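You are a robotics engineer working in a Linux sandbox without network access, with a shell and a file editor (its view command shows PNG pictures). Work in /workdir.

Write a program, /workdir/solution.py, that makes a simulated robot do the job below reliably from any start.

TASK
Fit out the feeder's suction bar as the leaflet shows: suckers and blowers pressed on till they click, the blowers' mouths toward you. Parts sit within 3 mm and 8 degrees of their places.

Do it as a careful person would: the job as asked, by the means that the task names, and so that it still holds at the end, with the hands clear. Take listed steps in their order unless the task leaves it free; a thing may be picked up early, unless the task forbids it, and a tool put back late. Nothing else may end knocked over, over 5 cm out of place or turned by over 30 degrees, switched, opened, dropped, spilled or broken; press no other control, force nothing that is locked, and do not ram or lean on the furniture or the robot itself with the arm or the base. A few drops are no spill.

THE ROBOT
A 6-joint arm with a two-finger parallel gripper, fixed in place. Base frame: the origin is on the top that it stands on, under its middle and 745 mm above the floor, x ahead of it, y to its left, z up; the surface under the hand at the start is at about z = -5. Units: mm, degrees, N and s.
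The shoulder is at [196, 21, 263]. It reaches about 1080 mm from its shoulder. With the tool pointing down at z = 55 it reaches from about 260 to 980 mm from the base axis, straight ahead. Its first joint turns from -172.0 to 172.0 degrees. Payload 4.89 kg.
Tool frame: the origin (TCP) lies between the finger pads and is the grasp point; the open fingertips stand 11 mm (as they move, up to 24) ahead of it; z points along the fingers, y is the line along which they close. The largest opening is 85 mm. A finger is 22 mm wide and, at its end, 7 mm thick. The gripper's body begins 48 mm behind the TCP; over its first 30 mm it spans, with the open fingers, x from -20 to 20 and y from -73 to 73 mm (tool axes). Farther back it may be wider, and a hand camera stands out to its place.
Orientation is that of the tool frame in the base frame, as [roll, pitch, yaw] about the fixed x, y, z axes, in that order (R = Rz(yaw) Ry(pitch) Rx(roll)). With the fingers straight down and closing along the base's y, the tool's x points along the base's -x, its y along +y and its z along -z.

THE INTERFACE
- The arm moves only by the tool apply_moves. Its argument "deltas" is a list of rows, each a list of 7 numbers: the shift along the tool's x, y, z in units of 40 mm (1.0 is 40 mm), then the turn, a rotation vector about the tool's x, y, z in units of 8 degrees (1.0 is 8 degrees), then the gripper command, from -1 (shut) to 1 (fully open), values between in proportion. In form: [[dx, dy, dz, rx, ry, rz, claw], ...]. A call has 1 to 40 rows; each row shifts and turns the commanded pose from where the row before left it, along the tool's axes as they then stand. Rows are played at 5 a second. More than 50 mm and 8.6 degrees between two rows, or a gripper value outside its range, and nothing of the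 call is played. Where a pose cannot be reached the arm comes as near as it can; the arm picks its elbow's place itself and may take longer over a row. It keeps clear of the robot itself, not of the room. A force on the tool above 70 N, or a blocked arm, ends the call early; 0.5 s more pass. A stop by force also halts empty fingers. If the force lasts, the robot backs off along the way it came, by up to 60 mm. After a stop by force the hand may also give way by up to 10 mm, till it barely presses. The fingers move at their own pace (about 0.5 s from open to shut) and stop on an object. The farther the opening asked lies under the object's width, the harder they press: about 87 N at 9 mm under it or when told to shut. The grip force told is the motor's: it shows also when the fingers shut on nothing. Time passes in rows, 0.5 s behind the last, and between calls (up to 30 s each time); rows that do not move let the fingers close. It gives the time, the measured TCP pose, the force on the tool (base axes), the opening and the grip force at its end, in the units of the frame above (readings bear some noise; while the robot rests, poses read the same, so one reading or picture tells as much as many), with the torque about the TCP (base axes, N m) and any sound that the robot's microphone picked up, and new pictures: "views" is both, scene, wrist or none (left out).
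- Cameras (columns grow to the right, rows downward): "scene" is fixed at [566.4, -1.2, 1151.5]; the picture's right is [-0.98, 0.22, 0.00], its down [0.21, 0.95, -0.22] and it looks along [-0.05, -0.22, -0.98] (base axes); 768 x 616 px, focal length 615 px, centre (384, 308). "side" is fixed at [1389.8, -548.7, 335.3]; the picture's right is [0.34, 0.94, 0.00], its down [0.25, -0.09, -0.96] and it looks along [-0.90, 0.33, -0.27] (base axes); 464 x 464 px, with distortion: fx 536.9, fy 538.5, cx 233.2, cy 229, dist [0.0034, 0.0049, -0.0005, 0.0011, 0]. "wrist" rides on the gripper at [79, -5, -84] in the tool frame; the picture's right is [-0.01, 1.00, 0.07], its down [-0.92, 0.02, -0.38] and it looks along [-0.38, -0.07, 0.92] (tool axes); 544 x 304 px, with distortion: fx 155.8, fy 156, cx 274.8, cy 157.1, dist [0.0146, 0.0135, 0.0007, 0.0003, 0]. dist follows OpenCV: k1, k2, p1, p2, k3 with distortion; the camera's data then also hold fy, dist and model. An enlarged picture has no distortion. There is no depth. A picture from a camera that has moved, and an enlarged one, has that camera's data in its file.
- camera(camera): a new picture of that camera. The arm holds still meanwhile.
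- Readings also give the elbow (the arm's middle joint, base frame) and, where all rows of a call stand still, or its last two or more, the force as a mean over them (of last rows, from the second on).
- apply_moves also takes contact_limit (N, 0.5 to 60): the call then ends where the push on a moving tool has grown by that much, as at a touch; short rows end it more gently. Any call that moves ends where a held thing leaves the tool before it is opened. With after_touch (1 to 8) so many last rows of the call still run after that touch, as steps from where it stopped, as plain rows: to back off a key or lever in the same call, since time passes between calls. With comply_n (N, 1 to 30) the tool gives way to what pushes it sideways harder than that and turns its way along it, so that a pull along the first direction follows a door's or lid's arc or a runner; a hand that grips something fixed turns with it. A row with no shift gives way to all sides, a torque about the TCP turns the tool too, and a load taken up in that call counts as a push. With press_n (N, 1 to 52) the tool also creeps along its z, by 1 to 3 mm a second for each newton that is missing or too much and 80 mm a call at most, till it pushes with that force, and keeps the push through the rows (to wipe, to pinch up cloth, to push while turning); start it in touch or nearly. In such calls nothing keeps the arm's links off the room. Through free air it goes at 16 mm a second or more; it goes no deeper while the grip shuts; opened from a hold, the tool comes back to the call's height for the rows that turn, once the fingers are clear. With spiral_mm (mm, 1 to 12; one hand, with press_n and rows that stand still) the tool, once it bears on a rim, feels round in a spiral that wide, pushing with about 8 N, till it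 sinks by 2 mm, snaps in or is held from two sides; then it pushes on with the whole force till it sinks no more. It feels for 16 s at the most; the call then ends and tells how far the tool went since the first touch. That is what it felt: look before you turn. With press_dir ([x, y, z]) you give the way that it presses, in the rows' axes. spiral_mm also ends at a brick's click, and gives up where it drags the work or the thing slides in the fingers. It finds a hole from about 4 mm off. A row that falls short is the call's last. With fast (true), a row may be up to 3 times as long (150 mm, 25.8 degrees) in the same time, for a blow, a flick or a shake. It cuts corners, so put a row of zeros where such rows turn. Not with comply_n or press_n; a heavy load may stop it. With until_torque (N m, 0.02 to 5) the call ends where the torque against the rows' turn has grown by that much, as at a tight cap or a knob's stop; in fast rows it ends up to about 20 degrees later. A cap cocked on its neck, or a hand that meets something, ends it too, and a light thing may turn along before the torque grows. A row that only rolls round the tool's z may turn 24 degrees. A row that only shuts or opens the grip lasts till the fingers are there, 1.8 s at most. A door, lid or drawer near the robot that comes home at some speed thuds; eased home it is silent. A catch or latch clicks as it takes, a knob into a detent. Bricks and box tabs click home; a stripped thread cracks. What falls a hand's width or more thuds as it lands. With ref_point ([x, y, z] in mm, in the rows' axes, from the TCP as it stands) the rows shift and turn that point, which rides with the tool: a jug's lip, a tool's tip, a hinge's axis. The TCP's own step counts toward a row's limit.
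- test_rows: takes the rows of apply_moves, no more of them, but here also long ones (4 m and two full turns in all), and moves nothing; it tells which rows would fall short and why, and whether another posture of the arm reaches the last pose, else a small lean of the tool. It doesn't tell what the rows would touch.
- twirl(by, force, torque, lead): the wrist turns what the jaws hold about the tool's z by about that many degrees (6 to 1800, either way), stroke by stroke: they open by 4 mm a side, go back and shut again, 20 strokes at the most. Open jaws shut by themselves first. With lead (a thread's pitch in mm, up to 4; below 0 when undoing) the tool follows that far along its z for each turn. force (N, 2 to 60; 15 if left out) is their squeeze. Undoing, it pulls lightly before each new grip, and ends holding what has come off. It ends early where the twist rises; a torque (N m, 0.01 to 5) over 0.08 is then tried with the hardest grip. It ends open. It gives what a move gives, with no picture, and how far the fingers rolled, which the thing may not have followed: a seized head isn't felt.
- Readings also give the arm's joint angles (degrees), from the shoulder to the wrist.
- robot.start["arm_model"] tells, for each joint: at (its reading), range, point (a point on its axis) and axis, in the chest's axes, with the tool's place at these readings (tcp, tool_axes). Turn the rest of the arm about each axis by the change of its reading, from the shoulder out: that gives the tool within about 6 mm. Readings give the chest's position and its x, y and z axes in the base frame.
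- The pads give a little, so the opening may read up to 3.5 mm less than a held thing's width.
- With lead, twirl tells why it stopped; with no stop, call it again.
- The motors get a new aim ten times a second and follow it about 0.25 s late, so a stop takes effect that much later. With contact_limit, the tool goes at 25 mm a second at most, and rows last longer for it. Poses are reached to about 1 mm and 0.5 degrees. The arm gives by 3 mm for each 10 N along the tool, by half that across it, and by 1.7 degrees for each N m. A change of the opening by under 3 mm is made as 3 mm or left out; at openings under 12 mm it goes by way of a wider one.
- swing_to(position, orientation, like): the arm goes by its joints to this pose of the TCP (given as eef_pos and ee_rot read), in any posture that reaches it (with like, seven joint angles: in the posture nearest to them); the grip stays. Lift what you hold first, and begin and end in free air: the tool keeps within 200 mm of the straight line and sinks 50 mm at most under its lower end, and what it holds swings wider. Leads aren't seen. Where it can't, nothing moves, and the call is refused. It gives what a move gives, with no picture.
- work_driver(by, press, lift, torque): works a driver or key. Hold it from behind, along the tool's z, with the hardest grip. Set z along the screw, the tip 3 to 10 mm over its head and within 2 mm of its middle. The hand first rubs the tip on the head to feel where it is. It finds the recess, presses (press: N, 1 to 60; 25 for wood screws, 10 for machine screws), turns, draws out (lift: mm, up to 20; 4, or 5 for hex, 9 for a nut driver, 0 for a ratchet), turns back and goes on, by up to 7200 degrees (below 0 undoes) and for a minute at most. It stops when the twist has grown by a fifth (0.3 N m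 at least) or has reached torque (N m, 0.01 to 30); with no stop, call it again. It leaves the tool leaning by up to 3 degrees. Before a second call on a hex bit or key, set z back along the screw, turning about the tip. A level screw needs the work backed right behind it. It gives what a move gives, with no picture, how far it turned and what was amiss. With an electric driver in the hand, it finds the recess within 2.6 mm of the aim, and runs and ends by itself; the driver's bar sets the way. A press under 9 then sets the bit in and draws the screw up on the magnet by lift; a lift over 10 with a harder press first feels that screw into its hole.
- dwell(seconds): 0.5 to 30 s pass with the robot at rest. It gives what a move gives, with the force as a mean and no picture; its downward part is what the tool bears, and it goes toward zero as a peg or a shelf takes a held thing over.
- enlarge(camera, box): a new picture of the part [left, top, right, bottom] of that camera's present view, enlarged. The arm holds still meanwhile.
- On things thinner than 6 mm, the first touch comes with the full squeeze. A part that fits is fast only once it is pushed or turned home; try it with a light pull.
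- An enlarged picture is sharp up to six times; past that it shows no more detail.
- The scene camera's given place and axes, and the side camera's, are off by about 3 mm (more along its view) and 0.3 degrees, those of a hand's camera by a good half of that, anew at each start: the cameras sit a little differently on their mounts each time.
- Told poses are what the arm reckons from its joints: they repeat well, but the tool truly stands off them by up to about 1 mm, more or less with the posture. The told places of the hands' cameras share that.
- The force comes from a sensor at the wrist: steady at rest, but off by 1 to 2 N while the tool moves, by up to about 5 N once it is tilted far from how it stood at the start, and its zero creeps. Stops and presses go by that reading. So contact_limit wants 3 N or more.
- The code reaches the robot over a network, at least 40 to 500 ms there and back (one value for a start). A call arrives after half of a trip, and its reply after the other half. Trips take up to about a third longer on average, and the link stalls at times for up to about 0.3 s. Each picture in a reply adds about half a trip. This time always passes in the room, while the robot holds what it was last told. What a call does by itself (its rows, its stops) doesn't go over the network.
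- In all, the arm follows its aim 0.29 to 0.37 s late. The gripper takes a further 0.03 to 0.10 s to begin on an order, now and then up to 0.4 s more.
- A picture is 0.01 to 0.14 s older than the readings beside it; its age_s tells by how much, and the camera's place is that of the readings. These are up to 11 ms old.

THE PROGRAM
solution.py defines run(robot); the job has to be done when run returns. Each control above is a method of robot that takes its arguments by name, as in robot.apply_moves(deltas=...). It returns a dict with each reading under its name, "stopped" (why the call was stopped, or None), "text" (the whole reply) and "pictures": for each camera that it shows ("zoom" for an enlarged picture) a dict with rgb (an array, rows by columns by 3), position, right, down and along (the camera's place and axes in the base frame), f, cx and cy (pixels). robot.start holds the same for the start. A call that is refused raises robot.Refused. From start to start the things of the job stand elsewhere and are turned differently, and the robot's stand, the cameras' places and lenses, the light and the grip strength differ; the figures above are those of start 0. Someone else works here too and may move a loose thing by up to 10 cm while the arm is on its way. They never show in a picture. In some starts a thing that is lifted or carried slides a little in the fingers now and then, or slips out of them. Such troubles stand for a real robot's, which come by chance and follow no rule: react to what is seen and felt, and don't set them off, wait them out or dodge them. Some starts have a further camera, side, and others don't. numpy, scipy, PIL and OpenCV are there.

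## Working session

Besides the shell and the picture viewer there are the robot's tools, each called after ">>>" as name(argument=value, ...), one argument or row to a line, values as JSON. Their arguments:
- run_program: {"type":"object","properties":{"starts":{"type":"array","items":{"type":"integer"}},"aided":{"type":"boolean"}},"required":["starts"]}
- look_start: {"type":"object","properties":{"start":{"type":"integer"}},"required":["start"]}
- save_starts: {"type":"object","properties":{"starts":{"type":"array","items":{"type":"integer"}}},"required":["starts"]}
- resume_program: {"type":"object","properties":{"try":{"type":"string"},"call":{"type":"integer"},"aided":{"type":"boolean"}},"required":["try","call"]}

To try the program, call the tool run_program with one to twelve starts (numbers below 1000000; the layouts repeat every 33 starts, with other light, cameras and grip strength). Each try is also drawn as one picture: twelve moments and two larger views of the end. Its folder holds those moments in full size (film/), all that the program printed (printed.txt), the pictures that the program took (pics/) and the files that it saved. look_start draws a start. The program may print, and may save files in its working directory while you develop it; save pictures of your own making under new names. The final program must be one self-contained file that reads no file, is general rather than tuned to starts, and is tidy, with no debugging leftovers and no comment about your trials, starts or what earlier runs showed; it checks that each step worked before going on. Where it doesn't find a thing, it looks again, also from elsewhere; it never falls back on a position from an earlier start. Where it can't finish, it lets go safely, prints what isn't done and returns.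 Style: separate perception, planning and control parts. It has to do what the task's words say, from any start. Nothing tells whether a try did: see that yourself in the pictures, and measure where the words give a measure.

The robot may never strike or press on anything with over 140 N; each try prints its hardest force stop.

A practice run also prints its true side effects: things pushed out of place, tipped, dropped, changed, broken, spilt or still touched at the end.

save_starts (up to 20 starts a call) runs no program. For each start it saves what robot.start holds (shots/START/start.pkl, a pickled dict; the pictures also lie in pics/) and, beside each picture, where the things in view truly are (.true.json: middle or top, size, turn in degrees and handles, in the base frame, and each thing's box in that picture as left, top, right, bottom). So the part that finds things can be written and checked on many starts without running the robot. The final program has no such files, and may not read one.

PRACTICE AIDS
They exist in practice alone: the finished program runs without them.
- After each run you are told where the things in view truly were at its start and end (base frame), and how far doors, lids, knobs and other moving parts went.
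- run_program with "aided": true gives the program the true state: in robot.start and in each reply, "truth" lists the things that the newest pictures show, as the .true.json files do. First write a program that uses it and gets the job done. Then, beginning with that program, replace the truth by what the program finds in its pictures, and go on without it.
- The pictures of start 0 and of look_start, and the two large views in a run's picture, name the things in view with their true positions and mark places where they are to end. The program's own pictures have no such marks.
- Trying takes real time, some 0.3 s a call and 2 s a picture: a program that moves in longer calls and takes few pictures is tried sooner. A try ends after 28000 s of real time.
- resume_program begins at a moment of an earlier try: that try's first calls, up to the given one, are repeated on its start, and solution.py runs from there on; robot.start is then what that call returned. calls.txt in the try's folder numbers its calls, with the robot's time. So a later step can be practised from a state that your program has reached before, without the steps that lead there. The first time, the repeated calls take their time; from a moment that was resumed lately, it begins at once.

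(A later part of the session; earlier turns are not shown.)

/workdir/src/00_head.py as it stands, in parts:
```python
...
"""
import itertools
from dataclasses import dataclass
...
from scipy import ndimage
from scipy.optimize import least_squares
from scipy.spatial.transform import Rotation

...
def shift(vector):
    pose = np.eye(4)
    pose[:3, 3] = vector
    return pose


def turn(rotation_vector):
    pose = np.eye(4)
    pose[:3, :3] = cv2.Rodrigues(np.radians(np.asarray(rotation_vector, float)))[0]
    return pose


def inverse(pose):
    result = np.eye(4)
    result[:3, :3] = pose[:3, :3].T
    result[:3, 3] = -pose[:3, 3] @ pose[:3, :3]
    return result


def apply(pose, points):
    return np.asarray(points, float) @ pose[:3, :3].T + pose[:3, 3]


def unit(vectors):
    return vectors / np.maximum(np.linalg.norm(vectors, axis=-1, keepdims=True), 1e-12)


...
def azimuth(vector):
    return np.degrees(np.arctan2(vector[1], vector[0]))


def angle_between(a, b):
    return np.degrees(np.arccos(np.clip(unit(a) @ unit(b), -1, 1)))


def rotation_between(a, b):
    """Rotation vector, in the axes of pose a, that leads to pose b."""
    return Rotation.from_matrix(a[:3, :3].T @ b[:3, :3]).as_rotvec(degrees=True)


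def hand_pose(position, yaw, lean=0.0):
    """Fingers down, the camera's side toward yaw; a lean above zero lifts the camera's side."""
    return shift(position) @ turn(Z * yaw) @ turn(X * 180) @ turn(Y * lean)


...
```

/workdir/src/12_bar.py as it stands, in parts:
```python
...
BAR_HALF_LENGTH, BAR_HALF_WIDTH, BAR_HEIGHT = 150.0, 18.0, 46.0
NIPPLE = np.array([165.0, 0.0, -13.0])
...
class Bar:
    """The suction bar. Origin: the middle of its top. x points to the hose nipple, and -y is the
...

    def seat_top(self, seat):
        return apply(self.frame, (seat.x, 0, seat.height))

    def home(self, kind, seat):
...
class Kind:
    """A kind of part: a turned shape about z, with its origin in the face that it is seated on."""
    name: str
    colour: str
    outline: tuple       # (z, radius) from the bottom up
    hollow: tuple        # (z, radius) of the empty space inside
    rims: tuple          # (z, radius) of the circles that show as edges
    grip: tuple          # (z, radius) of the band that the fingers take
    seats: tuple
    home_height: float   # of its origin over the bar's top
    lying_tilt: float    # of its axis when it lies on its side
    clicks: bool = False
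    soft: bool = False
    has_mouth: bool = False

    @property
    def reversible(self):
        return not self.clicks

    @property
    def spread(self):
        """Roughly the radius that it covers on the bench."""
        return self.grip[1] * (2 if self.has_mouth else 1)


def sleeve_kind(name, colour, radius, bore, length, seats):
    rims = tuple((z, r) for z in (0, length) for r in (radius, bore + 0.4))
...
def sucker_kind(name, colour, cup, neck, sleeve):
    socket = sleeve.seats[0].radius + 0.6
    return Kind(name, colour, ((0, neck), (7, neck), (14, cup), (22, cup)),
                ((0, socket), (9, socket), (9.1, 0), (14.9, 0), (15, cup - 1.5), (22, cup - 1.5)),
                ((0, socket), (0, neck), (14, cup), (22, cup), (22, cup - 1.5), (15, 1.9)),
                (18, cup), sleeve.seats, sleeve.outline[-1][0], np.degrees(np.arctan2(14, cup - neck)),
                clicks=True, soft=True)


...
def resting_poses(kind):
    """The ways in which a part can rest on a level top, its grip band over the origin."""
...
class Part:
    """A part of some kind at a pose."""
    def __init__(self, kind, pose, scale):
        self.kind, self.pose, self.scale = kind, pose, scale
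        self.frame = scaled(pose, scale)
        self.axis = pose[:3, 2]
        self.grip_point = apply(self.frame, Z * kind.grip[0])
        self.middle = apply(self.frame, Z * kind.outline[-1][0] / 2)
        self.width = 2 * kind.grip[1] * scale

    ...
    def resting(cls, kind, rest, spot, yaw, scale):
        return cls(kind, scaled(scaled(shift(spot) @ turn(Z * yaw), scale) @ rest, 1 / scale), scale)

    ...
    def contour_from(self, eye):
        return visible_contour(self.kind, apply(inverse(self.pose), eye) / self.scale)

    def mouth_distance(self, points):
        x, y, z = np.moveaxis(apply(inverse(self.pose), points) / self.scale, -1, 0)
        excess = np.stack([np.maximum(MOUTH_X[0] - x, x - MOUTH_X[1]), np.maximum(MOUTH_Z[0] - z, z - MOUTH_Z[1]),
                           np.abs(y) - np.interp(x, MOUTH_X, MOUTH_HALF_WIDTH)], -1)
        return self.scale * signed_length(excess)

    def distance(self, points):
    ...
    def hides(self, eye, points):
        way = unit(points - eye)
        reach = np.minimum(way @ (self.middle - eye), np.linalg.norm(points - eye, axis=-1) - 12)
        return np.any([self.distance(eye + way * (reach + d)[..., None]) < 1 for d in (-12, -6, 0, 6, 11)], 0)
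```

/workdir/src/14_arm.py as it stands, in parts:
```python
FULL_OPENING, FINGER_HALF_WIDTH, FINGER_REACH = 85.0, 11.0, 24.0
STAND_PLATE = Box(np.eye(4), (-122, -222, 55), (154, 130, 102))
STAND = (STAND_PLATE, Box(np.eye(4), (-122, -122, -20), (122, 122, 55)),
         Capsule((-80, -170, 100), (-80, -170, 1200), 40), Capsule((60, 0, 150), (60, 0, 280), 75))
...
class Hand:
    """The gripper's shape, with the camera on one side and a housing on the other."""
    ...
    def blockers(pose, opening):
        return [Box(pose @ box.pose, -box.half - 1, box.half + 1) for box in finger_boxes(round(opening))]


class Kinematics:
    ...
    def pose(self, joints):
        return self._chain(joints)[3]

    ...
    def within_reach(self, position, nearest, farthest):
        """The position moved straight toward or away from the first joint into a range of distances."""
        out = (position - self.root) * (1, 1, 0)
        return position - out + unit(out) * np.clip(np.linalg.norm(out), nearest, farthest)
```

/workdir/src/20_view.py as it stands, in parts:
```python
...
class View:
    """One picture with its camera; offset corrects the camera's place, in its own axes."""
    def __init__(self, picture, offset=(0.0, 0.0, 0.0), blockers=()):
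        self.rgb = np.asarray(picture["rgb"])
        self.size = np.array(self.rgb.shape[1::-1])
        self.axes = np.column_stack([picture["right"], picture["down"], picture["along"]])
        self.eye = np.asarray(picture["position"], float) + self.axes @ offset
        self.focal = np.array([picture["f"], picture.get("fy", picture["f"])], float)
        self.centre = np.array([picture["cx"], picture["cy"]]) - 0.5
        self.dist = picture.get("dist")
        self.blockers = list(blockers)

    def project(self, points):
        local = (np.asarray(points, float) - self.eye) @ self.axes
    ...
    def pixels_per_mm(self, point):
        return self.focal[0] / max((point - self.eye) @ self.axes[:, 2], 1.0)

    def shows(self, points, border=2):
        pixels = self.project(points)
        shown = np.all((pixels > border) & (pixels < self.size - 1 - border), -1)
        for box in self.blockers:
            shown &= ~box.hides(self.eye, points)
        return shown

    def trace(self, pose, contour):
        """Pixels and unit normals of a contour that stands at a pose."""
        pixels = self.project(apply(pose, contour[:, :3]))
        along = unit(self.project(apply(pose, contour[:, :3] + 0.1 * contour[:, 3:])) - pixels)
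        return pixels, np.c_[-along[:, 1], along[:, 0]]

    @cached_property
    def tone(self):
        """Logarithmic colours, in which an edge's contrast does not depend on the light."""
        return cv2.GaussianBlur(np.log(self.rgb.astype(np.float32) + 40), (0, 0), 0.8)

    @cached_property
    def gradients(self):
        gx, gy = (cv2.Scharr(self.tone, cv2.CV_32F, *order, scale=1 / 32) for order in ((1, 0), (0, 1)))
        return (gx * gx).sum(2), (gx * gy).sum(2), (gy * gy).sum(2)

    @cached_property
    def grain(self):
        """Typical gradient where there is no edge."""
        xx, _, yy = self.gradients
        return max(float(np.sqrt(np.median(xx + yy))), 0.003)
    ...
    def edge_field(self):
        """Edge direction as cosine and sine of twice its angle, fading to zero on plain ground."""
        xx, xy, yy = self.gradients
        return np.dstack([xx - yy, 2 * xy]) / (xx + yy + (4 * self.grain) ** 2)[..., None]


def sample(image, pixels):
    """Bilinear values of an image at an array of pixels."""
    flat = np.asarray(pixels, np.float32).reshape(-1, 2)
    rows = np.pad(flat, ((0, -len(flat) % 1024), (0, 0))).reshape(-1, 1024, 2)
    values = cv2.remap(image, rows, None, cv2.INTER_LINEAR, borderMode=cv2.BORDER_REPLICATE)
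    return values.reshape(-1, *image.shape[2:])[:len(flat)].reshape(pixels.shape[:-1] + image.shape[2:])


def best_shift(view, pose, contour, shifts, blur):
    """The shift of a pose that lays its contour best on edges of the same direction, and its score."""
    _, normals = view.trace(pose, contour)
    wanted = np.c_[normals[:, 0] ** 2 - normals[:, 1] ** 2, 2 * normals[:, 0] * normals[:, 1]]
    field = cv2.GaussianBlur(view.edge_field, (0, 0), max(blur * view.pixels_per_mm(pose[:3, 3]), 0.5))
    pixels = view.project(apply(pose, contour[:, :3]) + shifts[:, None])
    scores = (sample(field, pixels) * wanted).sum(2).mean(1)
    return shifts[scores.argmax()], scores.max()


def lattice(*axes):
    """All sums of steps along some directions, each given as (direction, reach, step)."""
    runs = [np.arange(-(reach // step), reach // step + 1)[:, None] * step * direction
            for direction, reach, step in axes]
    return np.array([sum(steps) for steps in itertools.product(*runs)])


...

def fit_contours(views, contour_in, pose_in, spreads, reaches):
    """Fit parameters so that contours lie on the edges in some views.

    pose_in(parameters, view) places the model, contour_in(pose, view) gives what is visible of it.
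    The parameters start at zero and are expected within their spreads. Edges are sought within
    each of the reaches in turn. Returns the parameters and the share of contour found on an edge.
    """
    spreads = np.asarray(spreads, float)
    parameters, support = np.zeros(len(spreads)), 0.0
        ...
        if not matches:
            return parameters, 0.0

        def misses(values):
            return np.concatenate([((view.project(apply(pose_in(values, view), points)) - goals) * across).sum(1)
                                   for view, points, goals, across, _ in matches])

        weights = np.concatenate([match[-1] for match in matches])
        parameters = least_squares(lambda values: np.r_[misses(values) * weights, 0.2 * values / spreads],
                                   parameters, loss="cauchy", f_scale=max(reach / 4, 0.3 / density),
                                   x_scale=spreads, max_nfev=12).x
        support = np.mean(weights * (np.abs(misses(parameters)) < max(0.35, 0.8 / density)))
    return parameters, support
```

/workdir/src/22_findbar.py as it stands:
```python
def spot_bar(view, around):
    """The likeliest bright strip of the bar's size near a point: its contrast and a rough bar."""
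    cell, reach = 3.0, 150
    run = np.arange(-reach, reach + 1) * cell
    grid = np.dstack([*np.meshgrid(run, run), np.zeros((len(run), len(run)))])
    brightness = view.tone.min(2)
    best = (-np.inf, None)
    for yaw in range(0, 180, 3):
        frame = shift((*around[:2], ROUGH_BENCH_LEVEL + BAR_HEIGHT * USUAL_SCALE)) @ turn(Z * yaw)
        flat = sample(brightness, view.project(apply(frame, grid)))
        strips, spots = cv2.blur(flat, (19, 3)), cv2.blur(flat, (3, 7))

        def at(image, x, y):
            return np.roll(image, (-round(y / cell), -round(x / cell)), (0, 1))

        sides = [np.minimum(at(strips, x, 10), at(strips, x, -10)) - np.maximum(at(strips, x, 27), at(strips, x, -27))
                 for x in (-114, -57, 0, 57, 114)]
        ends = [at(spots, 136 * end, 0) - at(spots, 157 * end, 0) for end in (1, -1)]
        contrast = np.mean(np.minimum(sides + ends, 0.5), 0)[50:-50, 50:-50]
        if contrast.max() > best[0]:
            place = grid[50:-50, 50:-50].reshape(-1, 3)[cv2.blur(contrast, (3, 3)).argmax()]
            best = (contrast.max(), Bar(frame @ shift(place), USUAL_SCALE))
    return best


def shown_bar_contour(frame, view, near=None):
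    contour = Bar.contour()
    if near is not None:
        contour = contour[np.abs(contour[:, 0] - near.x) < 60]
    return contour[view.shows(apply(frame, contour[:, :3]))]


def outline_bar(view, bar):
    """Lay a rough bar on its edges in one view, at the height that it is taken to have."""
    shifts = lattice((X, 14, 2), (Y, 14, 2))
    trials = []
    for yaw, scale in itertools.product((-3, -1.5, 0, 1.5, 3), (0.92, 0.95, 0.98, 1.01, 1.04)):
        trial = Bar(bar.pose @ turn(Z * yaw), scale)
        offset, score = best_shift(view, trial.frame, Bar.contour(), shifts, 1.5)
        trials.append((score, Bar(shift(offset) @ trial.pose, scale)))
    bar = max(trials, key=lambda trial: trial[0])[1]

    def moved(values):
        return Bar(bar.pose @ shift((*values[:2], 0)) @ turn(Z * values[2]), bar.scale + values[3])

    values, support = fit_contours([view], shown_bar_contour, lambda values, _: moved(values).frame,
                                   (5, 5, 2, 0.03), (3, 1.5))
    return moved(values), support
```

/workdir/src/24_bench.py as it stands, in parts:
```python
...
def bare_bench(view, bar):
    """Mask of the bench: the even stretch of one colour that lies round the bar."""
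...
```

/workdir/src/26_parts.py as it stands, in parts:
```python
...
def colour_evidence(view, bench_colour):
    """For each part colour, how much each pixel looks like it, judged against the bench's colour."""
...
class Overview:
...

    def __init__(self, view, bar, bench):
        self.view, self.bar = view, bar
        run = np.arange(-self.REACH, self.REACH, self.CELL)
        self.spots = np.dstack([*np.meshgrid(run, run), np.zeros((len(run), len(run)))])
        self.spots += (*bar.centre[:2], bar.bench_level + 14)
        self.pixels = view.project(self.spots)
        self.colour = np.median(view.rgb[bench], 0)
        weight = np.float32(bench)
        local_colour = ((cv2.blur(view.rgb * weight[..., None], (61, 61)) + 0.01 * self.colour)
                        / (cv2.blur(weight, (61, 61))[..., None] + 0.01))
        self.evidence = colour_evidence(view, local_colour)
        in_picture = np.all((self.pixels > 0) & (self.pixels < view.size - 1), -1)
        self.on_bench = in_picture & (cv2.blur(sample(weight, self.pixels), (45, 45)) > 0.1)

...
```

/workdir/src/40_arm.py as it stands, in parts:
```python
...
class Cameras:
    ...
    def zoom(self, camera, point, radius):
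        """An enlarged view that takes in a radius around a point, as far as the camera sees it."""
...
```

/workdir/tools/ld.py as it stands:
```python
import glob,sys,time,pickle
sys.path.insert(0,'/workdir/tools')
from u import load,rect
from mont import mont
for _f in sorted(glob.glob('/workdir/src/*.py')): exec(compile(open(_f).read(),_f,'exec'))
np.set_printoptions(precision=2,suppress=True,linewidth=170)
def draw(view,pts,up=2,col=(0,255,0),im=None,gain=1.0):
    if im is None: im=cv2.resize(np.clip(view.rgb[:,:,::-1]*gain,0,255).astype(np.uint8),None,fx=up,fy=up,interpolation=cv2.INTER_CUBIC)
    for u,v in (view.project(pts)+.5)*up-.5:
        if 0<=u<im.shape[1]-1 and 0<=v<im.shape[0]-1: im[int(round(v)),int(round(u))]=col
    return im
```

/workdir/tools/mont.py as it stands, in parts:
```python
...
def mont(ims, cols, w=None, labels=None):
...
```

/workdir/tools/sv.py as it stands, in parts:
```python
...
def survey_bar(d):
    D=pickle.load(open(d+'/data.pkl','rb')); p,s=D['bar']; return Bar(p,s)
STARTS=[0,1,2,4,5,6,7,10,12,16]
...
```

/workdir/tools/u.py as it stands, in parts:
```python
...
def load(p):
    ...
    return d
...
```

```bash
cd /workdir && cat >> src/22_findbar.py <<'E'
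def measure_bar(views, bar, level_is_known):
    """The bar's pose and size, the wrist camera's offset and the support, from several wrist views."""
    def moved(values):
        return Bar(shift(values[:3]) @ bar.pose @ turn(Z * values[3]), bar.scale + values[4])

    values, support = fit_contours(views, shown_bar_contour,
                                   lambda values, view: shift(-view.axes @ values[5:]) @ moved(values).frame,
                                   (10, 10, 0.001 if level_is_known else 10, 2, 0.03, 2, 2, 2), (9, 5, 2.5, 1.2))
    return moved(values), values[5:], support


def face_bar(views, bar):
    """The bar turned so that its brass nipple lies at +x and its dark label at -y."""
    def merit(trial):
        nipple = apply(trial.frame, NIPPLE + lattice((X, 12, 2)))
        front = apply(trial.frame, lattice((X, 80, 2)) + (0, -BAR_HALF_WIDTH, NIPPLE[2]))
        total = []
        for view in views:
            if (view.eye - trial.centre) @ trial.pose[:3, 1] < 0:
                brass = colour_evidence(view, np.median(view.rgb, (0, 1)))["brass"]
                tone = sample(view.tone, view.project(front)).mean(1)
                total.append((sample(brass, view.project(nipple)).mean(),
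                              np.median(np.r_[tone[:12], tone[-12:]]) - np.median(tone[22:-22])))
        return np.sum(total, 0)

    return [merit(b) for b in (bar, Bar(bar.pose @ turn(Z * 180), bar.scale))]


E
cat >> src/26_parts.py <<'E'
def shown_contour(part, view, others):
    """What a view shows of a part's contour when other things stand around it."""
    contour = part.contour_from(view.eye)
    points = apply(part.frame, contour[:, :3])
    shown = view.shows(points)
    for other in others:
        shown &= ~other.hides(view.eye, points)
    return contour[shown]


def has_colour(view, part, others):
    """Whether the picture has the part's colour where the part is taken to be."""
    points = apply(part.frame, shown_contour(part, view, others)[:, :3])
    if len(points) < 12:
        return False
    pixels = view.project(points + 0.2 * (part.middle - points))
    shares = {colour: sample(image, pixels).mean()
              for colour, image in colour_evidence(view, view.bench_colour).items()}
    shares["steel"] = 0.25
    return shares[part.kind.colour] > 0.5 * max(shares.values())


def fit_part(view, part, others, slides, turns, reaches=(2.5, 1.2, 0.6), distort=np.eye(4)):
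    """Fit a part to a view. It may slide and turn about its middle by some vectors, whose lengths
    tell how much is likely. Returns the part and the share of its contour that lies on edges."""
    freedom = np.array([[*way, 0, 0, 0] for way in slides] + [[0, 0, 0, *axis] for axis in turns], float)
    unscale = np.diag([1 / part.scale] * 3 + [1])

    def moved(values):
        step = values @ freedom
        return part.at(shift(part.middle + step[:3]) @ turn(step[3:]) @ shift(-part.middle) @ part.pose)

    def contour_in(frame, _):
        return shown_contour(part.at(np.linalg.solve(distort, frame) @ unscale), view, others)

    values, support = fit_contours([view], contour_in, lambda values, _: distort @ moved(values).frame,
                                   np.ones(len(freedom)), reaches)
    return moved(values), support


def best_guesses(view, guesses, others, shifts, count, distort=np.eye(4)):
    """The guesses at a part that agree best with a view, each moved by the best of some shifts."""
    trials = []
    for guess in guesses:
        contour = shown_contour(guess, view, others)
        if len(contour) >= 30:
            offset, score = best_shift(view, distort @ guess.frame, contour, shifts, 0.9)
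            trials.append((score, guess.at(shift(offset) @ guess.pose)))
    return [guess for _, guess in sorted(trials, key=lambda trial: -trial[0])[:count]]


def identify(view, kind, spot, bar, others, reach=14.0):
    """The part of this kind that rests near a spot, in whichever way it lies, or None."""
    foot, guesses = np.array([*spot[:2], bar.bench_level]), []
    for rest in resting_poses(kind):
        is_round = abs(rest[2, 2]) > 0.99 and not kind.has_mouth
        for yaw in range(0, 360, 360 if is_round else 12):
            guess = Part.resting(kind, rest, foot, yaw, bar.scale)
            guesses.append(guess.at(shift((foot - guess.middle) * (1, 1, 0)) @ guess.pose))
    others = [other for other in others + bar.boxes if other.distance(spot) < 70]
    guesses = best_guesses(view, guesses, [], lattice((X, reach, 1.5), (Y, reach, 1.5)), 4)
    fits = [fit_part(view, guess, others, (3 * X, 3 * Y), (10 * Z,)) for guess in guesses]
    part, support = max(fits, key=lambda fit: fit[1], default=(None, 0))
    return part, support, part is not None and has_colour(view, part, others)


E
python3 - <<'E'
s=open('/workdir/src/20_view.py').read()
s=s.replace('''    @cached_property
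    def gradients''','''    @cached_property
    def bench_colour(self):
        """The colour of the bench, where that fills most of the picture."""
        return np.percentile(self.rgb[::4, ::4], 60, axis=(0, 1))

    @cached_property
    def gradients''')
s=s.replace('''        return np.dstack([xx - yy, 2 * xy]) / (xx + yy + (4 * self.grain) ** 2)[..., None]
''','''        return np.dstack([xx - yy, 2 * xy]) / (xx + yy + (4 * self.grain) ** 2)[..., None]

    def blurred_edges(self, pixels):
        pixels = max(round(pixels, 1), 0.5)
        if pixels not in self._blurred:
            self._blurred[pixels] = cv2.GaussianBlur(self.edge_field, (0, 0), pixels)
        return self._blurred[pixels]
''').replace("        self.blockers = list(blockers)\n","        self.blockers = list(blockers)\n        self._blurred = {}\n")
s=s.replace("cv2.GaussianBlur(view.edge_field, (0, 0), max(blur * view.pixels_per_mm(pose[:3, 3]), 0.5))","view.blurred_edges(blur * view.pixels_per_mm(pose[:3, 3]))")
open('/workdir/src/20_view.py','w').write(s)
E
cat > /tmp/t5.py <<'E'
exec(open('tools/ld.py').read()); exec(open('tools/sv.py').read())
ims=[];out={}
for i in STARTS:
    d=f'runs/006_start{i}'; D=pickle.load(open(d+'/data.pkl','rb')); bar=survey_bar(d)
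    vs=[View(load(f),blockers=Hand.blockers(p,o)) for f,(p,q,o) in zip(sorted(glob.glob(d+'/pics/*zoom.png'))[1:],D['cal'])]
    t=time.time()
    os_=[outline_bar(v,bar)[0] for v in vs]
    b0=Bar(shift(np.mean([o.centre for o in os_],0)-bar.centre)@bar.pose,bar.scale)
    b,off,sup=measure_bar(vs,b0,False)
    b2,off2,sup2=measure_bar(vs,Bar(shift(Z*(D['top']-b.centre[2]))@b.pose,b.scale),True)
    print(i,b.centre,'%.4f'%b.scale,off,'%.2f'%sup,'|',b2.centre,'%.4f'%b2.scale,off2,'%.2f'%sup2,face_bar(vs,b),'%.1fs'%(time.time()-t))
    m=face_bar(vs,b); bb=b2 if i!=10 else b
    out[i]=(bb.pose@turn(Z*180*(m[1].sum()>m[0].sum())),bb.scale)
    v=vs[i%4]; ims.append(draw(v,apply(shift(-v.axes@off)@b.frame,Bar.contour()[:,:3]),up=1,col=(0,0,255)))
pickle.dump(out,open('/tmp/bars2.pkl','wb'))
cv2.imwrite('/tmp/m.png',mont(ims[:9],3,None))
E
python3 /tmp/t5.py
```

```text
0 [ 538.61 -250.04   91.56] 0.9870 [ -5.21  20.41 -47.83] 0.69 | [ 538.67 -250.08   40.5 ] 0.9856 [-1.45  0.86 -0.57] 0.64 [array([ 0.  , -0.24], dtype=float32), array([ 0.  , -0.03], dtype=float32)] 0.5s
1 [328.14  76.73 -51.23] 0.9878 [ -1.51 -31.62  81.97] 0.75 | [328.09  76.87  38.6 ] 0.9891 [-1.7   1.01 -2.09] 0.70 [array([ 0.  , -0.09], dtype=float32), array([ 0.  , -0.07], dtype=float32)] 0.4s
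2 [ 268.81 -516.79   68.22] 0.9636 [ -0.81  11.63 -25.85] 0.80 | [ 268.79 -516.77   40.3 ] 0.9637 [-0.69  0.32 -0.35] 0.77 [array([ 0.  , -0.02], dtype=float32), array([ 0.  , -0.16], dtype=float32)] 0.4s
4 [ 401.26 -310.     39.6 ] 0.9870 [ 1.32 -1.45 -0.9 ] 0.66 | [ 401.25 -310.01   36.4 ] 0.9871 [ 1.45 -2.79  1.98] 0.66 [array([1.18, 0.06], dtype=float32), array([ 0.  , -0.16], dtype=float32)] 0.4s
5 [ 446.34 -334.64   91.26] 0.9910 [ -3.65  25.16 -46.05] 0.69 | [ 446.3  -334.76   37.8 ] 0.9907 [-1.7   0.25  1.17] 0.63 [array([ 0. , -0.2], dtype=float32), array([ 0.  , -0.07], dtype=float32)] 0.4s
6 [ 565.18  137.81 -107.04] 0.9750 [  5.68 -71.9  128.04] 0.69 | [565.18 137.65  41.7 ] 0.9778 [-1.08  0.18 -2.57] 0.68 [array([ 0.  , -0.08], dtype=float32), array([ 0.  , -0.01], dtype=float32)] 0.4s
7 [ 374.26 -389.86   39.23] 0.9383 [-1.63  1.12 -1.95] 0.80 | [ 374.26 -389.86   40.1 ] 0.9383 [-1.59  1.51 -2.72] 0.80 [array([ 0.  , -0.18], dtype=float32), array([1.41, 0.26], dtype=float32)] 0.4s
10 [ 345.05 -452.44   39.35] 0.9852 [0.86 1.04 0.09] 0.64 | [ 345.06 -452.43   47.  ] 0.9851 [ 0.37  3.8  -7.01] 0.64 [array([ 0.  , -0.22], dtype=float32), array([1.14, 0.08], dtype=float32)] 0.5s
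12 [570.36 -74.54  35.55] 0.9341 [-4.78 -1.06 -0.08] 0.85 | [570.36 -74.54  34.3 ] 0.9341 [-4.68 -1.53  1.06] 0.85 [array([1.28, 0.54], dtype=float32), array([ 0.  , -0.18], dtype=float32)] 0.5s
16 [160.37 481.92  38.18] 0.9484 [0.4  1.11 0.31] 0.79 | [160.37 481.92  37.8 ] 0.9484 [0.4  0.95 0.65] 0.79 [array([1.38, 0.15], dtype=float32), array([ 0.  , -0.19], dtype=float32)] 0.4s
```

View /tmp/m.png

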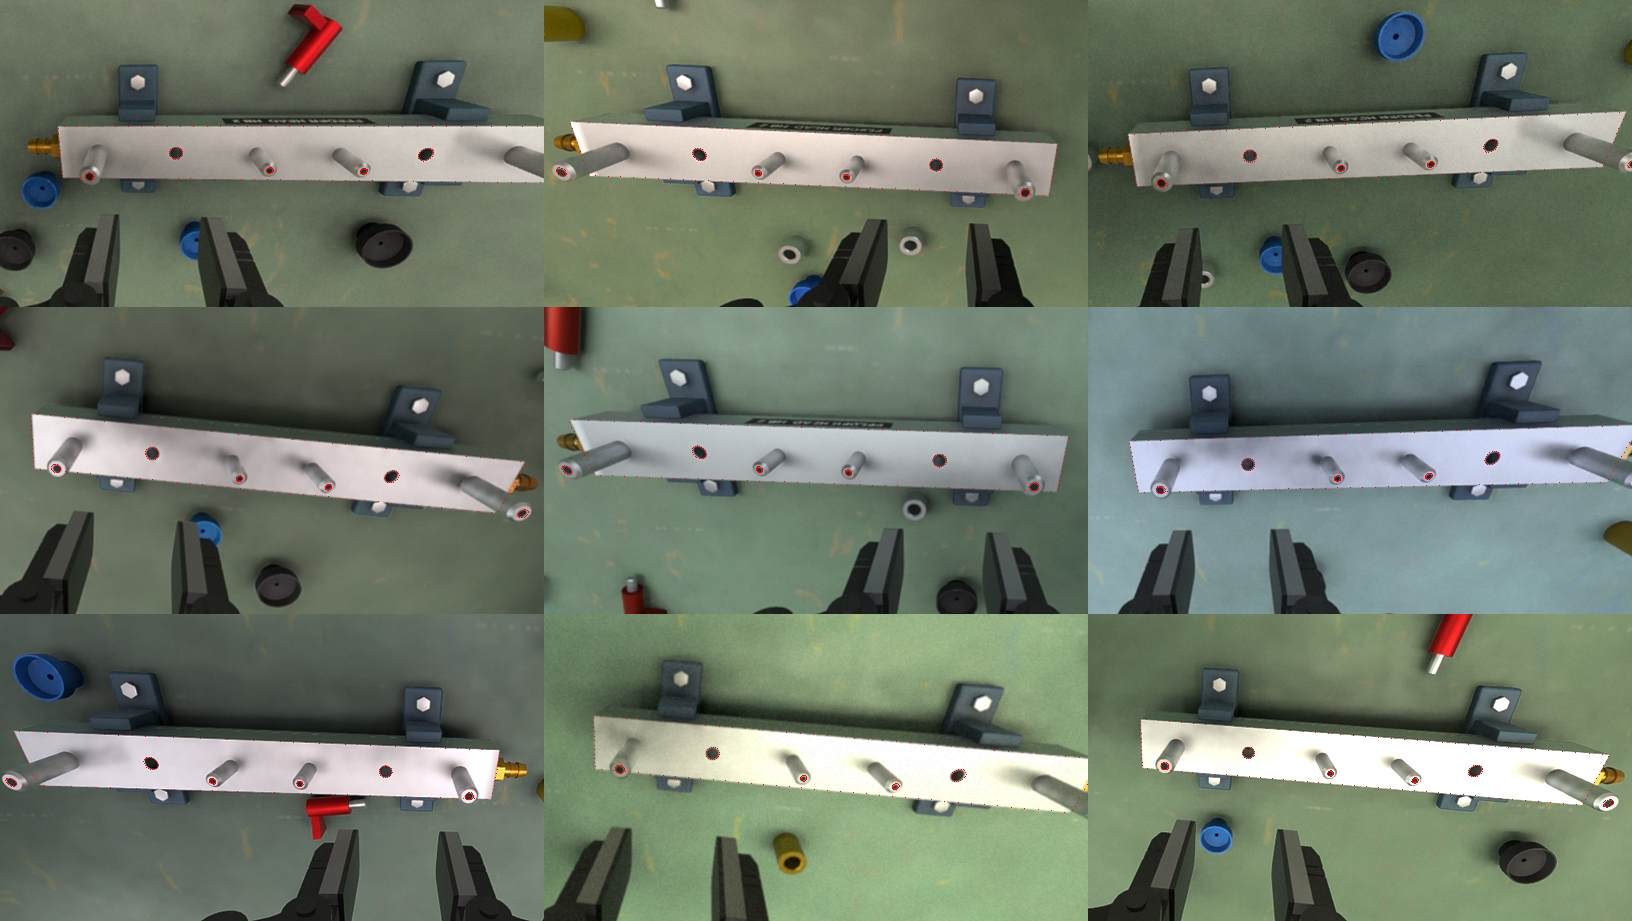

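```bash
cd /workdir && python3 - <<'E'
s=open('/workdir/src/20_view.py').read()
a=s.index("        parameters = least_squares("); b=s.index("        support = np.mean(")
s=s[:a]+'''        parameters = robust_step(misses, weights, parameters, spreads, max(reach / 4, 0.3 / density))
'''+s[b:]
s=s.replace('''def fit_contours(''','''def robust_step(misses, weights, parameters, spreads, usual_miss):
    """One Gauss-Newton step that plays down large misses and draws the parameters toward zero."""
    now, pull = misses(parameters), 0.3
    slopes = np.column_stack([(misses(parameters + 0.01 * step) - now) / 0.01 for step in np.diag(spreads)])
    change = np.zeros(len(spreads))
    for _ in range(8):
        trusted = slopes.T * weights ** 2 / (1 + ((now + slopes @ change) / usual_miss) ** 2)
        change = -np.linalg.solve(trusted @ slopes + pull * np.eye(len(spreads)),
                                  trusted @ now + pull * parameters / spreads)
    return parameters + change * spreads


def fit_contours(''')
open('/workdir/src/20_view.py','w').write(s)
s=open('/workdir/src/00_head.py').read()
open('/workdir/src/00_head.py','w').write(s.replace("from scipy.optimize import least_squares\n",""))
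E
python3 /tmp/t5.py | sed 's/, dtype=float32//g; s/array//g'
```

```text
0 [ 538.67 -250.08   40.8 ] 0.9856 [-1.47  0.98 -0.84] 0.64 | [ 538.67 -250.08   40.5 ] 0.9856 [-1.45  0.86 -0.56] 0.64 [([ 0.  , -0.16]), ([1.41, 0.03])] 0.4s
1 [328.09  76.86  35.53] 0.9891 [-1.7  -0.1   0.77] 0.70 | [328.09  76.87  38.6 ] 0.9890 [-1.7   1.01 -2.07] 0.70 [([ 0.  , -0.15]), ([1.36, 0.4 ])] 0.4s
2 [ 268.79 -516.78   40.65] 0.9637 [-0.69  0.47 -0.65] 0.76 | [ 268.79 -516.78   40.3 ] 0.9637 [-0.68  0.32 -0.33] 0.77 [([1.36, 0.08]), ([ 0.  , -0.16])] 0.4s
4 [ 401.25 -310.     39.48] 0.9870 [ 1.32 -1.5  -0.79] 0.66 | [ 401.25 -310.01   36.4 ] 0.9872 [ 1.45 -2.79  1.95] 0.66 [([1.17, 0.05]), ([ 0.  , -0.16])] 0.4s
5 [ 446.31 -334.76   39.96] 0.9907 [-1.78  1.25 -0.73] 0.63 | [ 446.31 -334.76   37.8 ] 0.9909 [-1.71  0.26  1.12] 0.63 [([ 0.  , -0.18]), ([1.09, 0.24])] 0.4s
6 [565.18 137.66  38.97] 0.9778 [-0.95 -1.14 -0.17] 0.68 | [565.17 137.65  41.7 ] 0.9777 [-1.08  0.18 -2.53] 0.68 [([ 0.  , -0.19]), ([1.23, 0.35])] 0.4s
7 [ 374.27 -389.86   37.38] 0.9383 [-1.71  0.29 -0.29] 0.81 | [ 374.26 -389.86   40.1 ] 0.9382 [-1.59  1.51 -2.7 ] 0.80 [([ 0.  , -0.17]), ([1.38, 0.18])] 0.4s
10 [ 345.05 -452.45   39.1 ] 0.9855 [0.86 0.95 0.26] 0.63 | [ 345.05 -452.4    47.  ] 0.9845 [ 0.37  3.8  -6.79] 0.65 [([ 0.  , -0.22]), ([1.14, 0.06])] 0.4s
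12 [570.36 -74.54  35.6 ] 0.9341 [-4.78 -1.04 -0.13] 0.86 | [570.36 -74.54  34.3 ] 0.9342 [-4.67 -1.53  1.05] 0.85 [([1.28, 0.53]), ([ 0.  , -0.18])] 0.4s
16 [160.37 481.92  38.06] 0.9484 [0.4  1.06 0.42] 0.79 | [160.37 481.92  37.8 ] 0.9484 [0.4  0.95 0.65] 0.79 [([1.38, 0.13]), ([ 0.  , -0.19])] 0.4s
```

```bash
cd /workdir && python3 - <<'E'
s=open('/workdir/src/22_findbar.py').read()
a=s.index("def face_bar")
s=s[:a]+'''def face_bar(views, bar):
    """The bar turned so that its brass nipple lies at +x and its dark label at -y."""
    def merit(trial):
        nipple = apply(trial.frame, NIPPLE + lattice((X, 12, 2)))
        front = apply(trial.frame, lattice((X, 80, 2)) + (0, -BAR_HALF_WIDTH, NIPPLE[2]))
        total = 0.0
        for view in views:
            if (view.eye - trial.centre) @ trial.pose[:3, 1] < 0:
                tone = sample(view.tone, view.project(front)).mean(1)
                total += np.median(np.r_[tone[:12], tone[-12:]]) - np.percentile(tone[22:-22], 25)
                total += sample(colour_evidence(view, view.bench_colour)["brass"], view.project(nipple)).mean()
        return total

    return max(bar, Bar(bar.pose @ turn(Z * 180), bar.scale), key=merit)


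def bar_offset(view, bar, seat, others):
    """How far the bar appears from its measured place, judged by its edges near a seat."""
    def contour_in(frame, _):
        contour = shown_bar_contour(frame, view, others)
        return contour[np.abs(contour[:, 0] - seat.x) < 60]

    values, support = fit_contours([view], contour_in, lambda values, _: shift((*values, 0)) @ bar.frame,
                                   (1, 1), (3, 1.5, 0.8))
    return np.array([*values, 0.0]) * (support > 0.25)


'''
a=s.index("def shown_bar_contour"); b=s.index("def outline_bar")
s=s[:a]+'''def shown_bar_contour(frame, view, others=()):
    return Bar.contour()[view.shows(apply(frame, Bar.contour()[:, :3]), others)]


'''+s[b:]
s=s.replace('''near a point: its contrast and a rough bar."""''','''near a point, as a rough bar."""''').replace("    return best\n","    return best[1]\n")
open('/workdir/src/22_findbar.py','w').write(s)

s=open('/workdir/src/20_view.py').read()
a=s.index("    def shows"); b=s.index("    def trace")
s=s[:a]+'''    def shows(self, points, others=()):
        """Whether points lie in the picture, hidden neither by the robot nor by some other things."""
        pixels = self.project(points)
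        shown = np.all((pixels > 2) & (pixels < self.size - 3), -1)
        for thing in (*self.blockers, *others):
            shown &= ~thing.hides(self.eye, points)
        return shown

'''+s[b:]
open('/workdir/src/20_view.py','w').write(s)

s=open('/workdir/src/26_parts.py').read()
a=s.index("def shown_contour"); b=s.index("def has_colour")
s=s[:a]+'''def shown_contour(part, view, others):
    contour = part.contour_from(view.eye)
    return contour[view.shows(apply(part.frame, contour[:, :3]), others)]


'''+s[b:]
a=s.index("def identify")
s=s[:a]+'''def best_fit(view, fits, others, least_support):
    """The part from the best of some fits if both its edges and its colour are there, else None."""
    part, support = max(fits, key=lambda fit: fit[1], default=(None, 0.0))
    log('      fit', part and part.kind.colour, 'support %.2f' % support, part and (has_colour(view, part, others), part.middle, round(part.tilt)))  #DEV
    return part if support > least_support and has_colour(view, part, others) else None


def find_resting(view, kind, spot, bar, others):
    """The part of this kind that rests on the bench near a spot, in whichever way it lies."""
    foot, guesses = np.array([*spot[:2], bar.bench_level]), []
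    for rest in resting_poses(kind):
        is_round = abs(rest[2, 2]) > 0.99 and not kind.has_mouth
        for yaw in range(0, 360, 360 if is_round else 12):
            guess = Part.resting(kind, rest, foot, yaw, bar.scale)
            guesses.append(guess.at(shift((foot - guess.middle) * (1, 1, 0)) @ guess.pose))
    others = [other for other in others + bar.boxes if other.distance(spot) < 70]
    guesses = best_guesses(view, guesses, [], lattice((X, 14, 1.5), (Y, 14, 1.5)), 4)
    return best_fit(view, [fit_part(view, guess, others, (3 * X, 3 * Y), (10 * Z,)) for guess in guesses], others, 0.33)


def find_held(view, expected, hand, opening):
    """The part between the pads. It is where it is expected, unless the picture shows that it slid."""
    across, closing, ahead = hand[:3, :3].T
    squash = min((opening + 0.5) / expected.width, 1.0) if expected.kind.soft else 1.0
    distort = hand @ np.diag([1, squash, 1, 1]) @ inverse(hand)
    spin = (6 * expected.axis,) * expected.kind.has_mouth
    kept = fit_part(view, expected, [], (0.4 * across, closing, 0.2 * ahead), (0.3 * closing, *spin), distort)
    guesses = [expected.turned(closing * angle) for angle in range(-40, 41, 8)]
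    guesses = best_guesses(view, guesses, [], lattice((across, 9, 1.5), (ahead, 9, 1.5)), 3, distort)
    slid = max((fit_part(view, guess, [], (5 * across, closing, 5 * ahead), (10 * closing, *spin), distort)
                for guess in [kept[0]] + guesses), key=lambda fit: fit[1])
    for _n, _f in (('kept', kept), ('slid', slid)): log('      held', _n, (_f[0].middle - expected.middle) @ hand[:3, :3], 'ang %.1f sup %.2f' % (angle_between(_f[0].axis, expected.axis), _f[1]), 'squash %.2f' % squash)  #DEV
    stayed = abs((kept[0].middle - expected.middle) @ across) < 0.9 and kept[1] > 0.85 * slid[1]
    return best_fit(view, [kept if stayed else slid], [], 0.22)


def find_seated(view, kind, seat, bar, others):
    """The part of this kind that is on a seat, home or not."""
    home = Part(kind, bar.home(kind, seat), bar.scale)
    guesses = [home.turned(Z * angle) for angle in range(0, 360, 8 if kind.has_mouth else 360)]
    guesses = best_guesses(view, guesses, [], np.arange(-1, kind.travel)[:, None] * Z, 2)
    turns = (X, Y) + (10 * Z,) * kind.has_mouth
    return best_fit(view, [fit_part(view, guess, others, (0.3 * X, 0.3 * Y, 4 * Z), turns) for guess in guesses],
                    others, 0.3)


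'''
s=s.replace("turns, reaches=(2.5, 1.2, 0.6), distort","turns, distort").replace("np.ones(len(freedom)), reaches)","np.ones(len(freedom)), (2.5, 1.5, 1.0, 0.6))")
s=s.replace('''    def __init__(self, view, bar, bench):
        self.view, self.bar = view, bar
''','''    def __init__(self, view, bar):
        self.view, self.bar = view, bar
''').replace('''        self.colour = np.median(view.rgb[bench], 0)
        weight = np.float32(bench)
''','''        weight = np.float32(bare_bench(view, bar))
''').replace("0.01 * self.colour","0.01 * view.bench_colour")
s=s.replace('''        step = values @ freedom
        return part.at(shift(part.middle + step[:3]) @ turn(step[3:]) @ shift(-part.middle) @ part.pose)
''','''        step = values @ freedom
        return part.turned(step[3:]).moved(step[:3])
''').replace("guess.at(shift(offset) @ guess.pose)","guess.moved(offset)").replace("guess.at(shift((foot - guess.middle) * (1, 1, 0)) @ guess.pose)","guess.moved((foot - guess.middle) * (1, 1, 0))")
open('/workdir/src/26_parts.py','w').write(s)

s=open('/workdir/src/12_bar.py').read()
s=s.replace('''    @property
    def tilt(self):''','''    def moved(self, way):
        return self.at(shift(way) @ self.pose)

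    def turned(self, rotation_vector):
        """Turned about its middle."""
        return self.at(shift(self.middle) @ turn(rotation_vector) @ shift(-self.middle) @ self.pose)

    @property
    def tilt(self):''')
s=s.replace('''    @property
    def spread(self):''','''    @property
    def height(self):
        return self.outline[-1][0]

    @property
    def travel(self):
        """How far it goes down from meeting its seat to being home."""
        return self.seats[0].height - self.home_height - self.outline[0][0]

    @property
    def spread(self):''')
s=s.replace("sleeve.seats, sleeve.outline[-1][0],","sleeve.seats, sleeve.height,").replace("Z * kind.outline[-1][0] / 2)","Z * kind.height / 2)")
s=s.replace('''        self.width = 2''','''        self.top = apply(self.frame, Z * kind.height)
        self.width = 2''')
s=s.replace('''    def seat_top(self, seat):
        return apply(self.frame, (seat.x, 0, seat.height))
''','''    def moved(self, way):
        return Bar(shift(way) @ self.pose, self.scale)
''')
open('/workdir/src/12_bar.py','w').write(s)
E
cat > src/30_world.py <<'E'
# ======================================================================================
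# Planning
# ======================================================================================


class World:
    """What is known of the bench, and how much room it leaves the arm."""
    BENCH, BAR, PARTS, THINGS, ROBOT = range(5)
    AMPLE = np.array([14.0, 14.0, 14.0, 35.0, 20.0])

    def __init__(self, kinematics, hand):
        self.kinematics, self.hand = kinematics, hand
        self.bar = None
        self.height_map = None
        self.loose = []      # parts on the bench
        self.seated = {}     # parts on the bar, by (kind, seat)

    def parts(self, but=None):
        return [part for part in (*self.loose, *self.seated.values()) if part is not but]

    def free_seats(self, kind):
        return [seat for seat in kind.seats if (kind, seat) not in self.seated]

    def missing(self, kind):
        return len(self.free_seats(kind)) - sum(part.kind is kind for part in self.loose)

    def gaps(self, pose, opening, held=None, ignore=None):
        """The room to spare toward the bench, the bar, the parts, other things and the robot itself.

        Below zero, the pose is too tight. A held part is given in tool axes.
        """
        joints = self.kinematics.joints(pose)
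        if joints is None:
            return np.full(5, -100.0)
        balls = self.hand.balls(opening)
        hand = np.c_[apply(pose, balls[:, :3]), balls[:, 3] + 0.8 + 0.04 * (FINGER_REACH - balls[:, 2])]
        if held is not None:
            hand = np.vstack([hand, np.c_[apply(pose, held.points), np.full(len(held.points), -1.0)]])
        links = self.kinematics.links(joints)
        upper, fore, *wrist = (link.balls() for link in links[1:])
        outer = np.vstack([hand, *wrist])
        gaps = self.AMPLE.copy()
        gaps[self.ROBOT] = min(gap(STAND + (links[0],), outer) - 8, gap(links[1:3], hand) - 8,
                               gap(links[1:2], wrist[-1]) - 8, gap(STAND[2:3], np.vstack([upper[6:], fore])) - 8)
        if self.bar is not None:
            low = outer[outer[:, 2] - outer[:, 3] < self.bar.centre[2] + 75]
            gaps[self.BENCH] = np.min(outer[:, 2] - outer[:, 3]) - self.bar.bench_level
            if len(low):
                middle = low[:, :3].mean(0)
                span = np.max(np.linalg.norm(low[:, :3] - middle, axis=1) + low[:, 3]) + 14
                gaps[self.BAR] = gap([box for box in self.bar.boxes if box.distance(middle) < span], low)
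                gaps[self.PARTS] = gap([part for part in self.parts(ignore)
                                        if np.linalg.norm(part.middle - middle) < span + 35], low)
        if self.height_map is not None:
            beyond_shoulder = np.linalg.norm(upper[:, :2] - self.kinematics.root[:2], axis=1) > 240
            arm = np.vstack([outer, fore, upper[beyond_shoulder]])
            # The map overstates low things most, so low down some overlap with it is borne.
            arm[:, 3] -= np.interp(arm[:, 2] - self.bar.bench_level, (20, 150), (22, 8))
            gaps[self.THINGS] = gap([self.height_map], arm)
        return np.minimum(gaps, self.AMPLE)

    def tightness(self, poses, opening, held=None, ignore=None):
        """A cost for how little room there is at some poses; infinite if one of them is too tight."""
        least = self.AMPLE
        for pose in poses:
            least = np.minimum(least, self.gaps(pose, opening, held, ignore))
            if least.min() < 0:
                return np.inf
        return (1 - least / self.AMPLE) ** 3 @ (0, 15, 20, 90, 50)

    def room_around(self, spot):
        """The distance from a spot on the bench to the nearest thing."""
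        things = self.bar.boxes + self.parts() + [self.height_map, STAND_PLATE]
        return gap(things, np.array([[*spot[:2], self.bar.bench_level + 10, 0]]))


def gap(things, balls):
    """The least distance between some things and some balls."""
    return min((np.min(thing.distance(balls[:, :3]) - balls[:, 3]) for thing in things), default=np.inf)


def backed_off(pose, distances):
    return [pose @ shift(-Z * distance) for distance in distances]


def raised(pose, heights):
    return [shift(Z * height) @ pose for height in heights]


def by_cost(candidates, further_cost):
    """Feasible choices with their costs, the cheapest first. Candidates are (cost, choice); the
    further cost, which takes time to work out, is asked for only as far as it matters."""
    queue = [(cost, order, False, choice) for order, (cost, choice) in enumerate(candidates)]
    heapq.heapify(queue)
    while queue and queue[0][0] < np.inf:
        cost, order, complete, choice = heapq.heappop(queue)
        if complete:
            yield cost, choice
        else:
            heapq.heappush(queue, (cost + further_cost(choice), order, True, choice))


def cheapest(candidates, further_cost):
    return next(by_cost(candidates, further_cost), (None, None))[1]


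LOOKOUT_LEVEL = 400.0


def viewpoint(world, position, yaw, opening):
    """A free pose near a position, with the fingers down and the camera's side about toward yaw."""
    candidates = [(abs(twist) + 0.3 * abs(aside) + 0.3 * (nearest - 330) + 0.3 * up,
                   hand_pose(world.kinematics.within_reach(position + np.cross(Z, unit(position)) * aside,
                                                           nearest, 760) + Z * up, yaw + twist))
                  for twist in (0, 20, -20) for aside in (0, 80, -80, 160, -160)
                  for nearest in (330, 400, 470) for up in (0, 40)]
    return cheapest(candidates, lambda pose: world.tightness([pose], opening))


def lookouts(world, frame, opening):
    """High poses round the origin of a frame, from which the wrist camera looks over the bench."""
    poses = [viewpoint(world, apply(frame, (x, y, 0)) * (1, 1, 0) + Z * LOOKOUT_LEVEL,
                       azimuth(frame[:3, 0]) + yaw, opening)
             for x, y, yaw in ((260, 0, 180), (0, 170, 90), (-260, 0, 0), (0, -170, -90))]
    return [pose for pose in poses if pose is not None]


def joint_path(kinematics, stations, step):
    """Poses along straight runs in joint space, no farther apart than one row of a move may go."""
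    poses = []
    for a, b in zip(stations, stations[1:]):
        fine = [kinematics.pose(joints) for joints in np.linspace(a, b, 13)]
        rows = [max(np.linalg.norm(q[:3, 3] - p[:3, 3]) / step, np.linalg.norm(rotation_between(p, q)) / 7.5,
                    np.abs(b - a).max() / 120) for p, q in zip(fine, fine[1:])]
        progress = np.r_[0, np.cumsum(rows)]
        shares = np.interp(np.linspace(0, progress[-1], int(np.ceil(progress[-1])) + 1), progress, np.linspace(0, 1, 13))
        poses += [kinematics.pose(a + (b - a) * share) for share in shares[1:]]
    return poses


def route(world, start, start_joints, goal, opening, held):
    """The lowest way from one pose to another that keeps clear of everything, or None."""
    kinematics = world.kinematics

    def over(pose, level, drawn_in):
        position = np.array([*pose[:2, 3], max(pose[2, 3], level)])
        if drawn_in:
            return hand_pose(kinematics.within_reach(position, 440, 740), azimuth(pose[:3, 1]) + 90)
        return shift(position - pose[:3, 3]) @ pose

    at_start = world.gaps(start, opening, held) if kinematics.joints(start) is not None else world.AMPLE
    wanted = np.minimum(at_start, world.gaps(goal, opening, held))
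    best = (np.inf, None)
    for level, out, back in itertools.product((0, 110, 150, 200, 280, LOOKOUT_LEVEL), (False, True), (False, True)):
        stations = [kinematics.joints(pose) for pose in (over(start, level, out), over(goal, level, back), goal)]
        if any(joints is None for joints in stations) or ((out or back) and level < 150):
            continue
        stations = [start_joints] + stations[np.abs(stations[0] - start_joints).max() < 1:]
        least = wanted
        for pose in joint_path(kinematics, stations, 16):
            least = np.minimum(least, world.gaps(pose, opening, held))
            if np.any(least < np.minimum(wanted, 6) - 2):
                break
        else:
            if np.max(wanted - least) < best[0] - 2:
                best = (np.max(wanted - least), joint_path(kinematics, stations, 40 if held is None else 30))
            if best[0] < 3:
                break
    return best[1]


E
cat > src/32_plans.py <<'E'
HOVER = 55.0
LEANS = (0, -10, 10, -20, 20, -30, 30, -37, 40, 50, 57)


@dataclass
class Grasp:
    part: Part
    pose: np.ndarray     # of the hand
    width: float         # of the part between the pads
    opening: float       # on the way to it

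    @property
    def hover(self):
        return self.pose @ shift(-Z * HOVER)

    @cached_property
    def held(self):
        """The part in tool axes."""
        return self.part.at(inverse(self.pose) @ self.part.pose)


@dataclass
class Placement:
    pose: np.ndarray     # of the part when it is let go
    opening: float       # to let go
    seat: Seat = None    # none on the bench
    short: float = 0.0   # of being home


def pad_contact(held):
    """The length of a part's widest band that lies between the pads."""
    z = np.arange(0.25, held.kind.height, 0.5)
    band = apply(held.frame, z[np.interp(z, *zip(*held.kind.outline)) >= held.kind.grip[1], None] * Z)
    return 0.5 * np.sum((np.abs(band[:, 0]) < FINGER_HALF_WIDTH - 1.5) & (band[:, 2] < FINGER_REACH - 0.5))


def clears_mouth(hand, grasp):
    fingers = hand.balls(grasp.opening)[:, :3]
    fingers = fingers[fingers[:, 2] > -20] - Z * np.array([0, 1.25, 2.5, 3.75, 10])[:, None, None]
    return not grasp.part.kind.has_mouth or grasp.held.mouth_distance(fingers).min() > 0.6


def hand_on(point, yaw, lean, side, depth, bench_level):
    """The hand with a point so deep between its fingertips, but no lower than the bench allows."""
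    pose = hand_pose(point, yaw, lean) @ shift((side, 0, depth - FINGER_REACH))
    tips = apply(pose, [(FINGER_HALF_WIDTH, 0, FINGER_REACH), (-FINGER_HALF_WIDTH, 0, FINGER_REACH)])
    return shift(Z * max(bench_level + (1.3 if lean else 2.5) - tips[:, 2].min(), 0)) @ pose


def grasp_candidates(world, part):
    """Grasps across a part's axis, with a cost for how awkward they are."""
    bench_level, along_bar = world.bar.bench_level, azimuth(world.bar.pose[:3, 0])
    if abs(part.axis[2]) > 0.9:
        holds = [(abs(lean) + 2 * abs(side) + 9 - depth, part,
                  hand_on(part.grip_point, along_bar + yaw, lean, side, depth, bench_level))
                 for yaw in range(0, 360, 15) for lean in LEANS for side, depth in ((0, 9), (5, 9), (-5, 9), (0, 2))]
    else:
        ends = [part] + [part.turned(unit(np.cross(part.axis, Z)) * 180)] * part.kind.reversible
        holds = [(abs(abs(lean) - 30) / 2 + abs(along - 8 * part.kind.has_mouth) / 2, end,
                  hand_on(end.grip_point + end.axis * along, azimuth(end.axis) + yaw, lean, 0, 8, bench_level))
                 for end in ends for yaw in (0, 180) for lean in LEANS
                 for along in (range(-2, 9) if part.kind.has_mouth else (0, 3, 6))]
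    for cost, end, pose in holds:
        for spare, more in ((7, 0),) if part.kind.has_mouth else ((12, 0), (5, 8)):
            yield cost + more, Grasp(end, pose, part.width, part.width + spare)


def endwise_candidates(world, part):
    """Grasps of a lying part by its two ends. They only serve to bring it into the open."""
    low, high = part.kind.outline[0][0], part.kind.height
    middle, length = apply(part.frame, Z * (low + high) / 2), (high - low) * part.scale
    if abs(part.axis[2]) < 0.1:
        for yaw, lean, side in itertools.product((90, -90), LEANS, (0, 5, -5)):
            pose = hand_on(middle, azimuth(part.axis) + yaw, lean, side, 8, world.bar.bench_level)
            yield 30 + abs(lean) + abs(side), Grasp(part, pose, length, length + 8)


def grasp_cost(world, grasp):
    if world.kinematics.joints(grasp.pose) is None:
        return np.inf
    if pad_contact(grasp.held) < 5 or not clears_mouth(world.hand, grasp):
        return np.inf
    cost = world.tightness(backed_off(grasp.pose, (0, 12, 30, HOVER)), grasp.opening, ignore=grasp.part)
    return cost


E
sed -i 's/^import itertools/import heapq\nimport itertools/' src/00_head.py
```

```text
(no output)
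```

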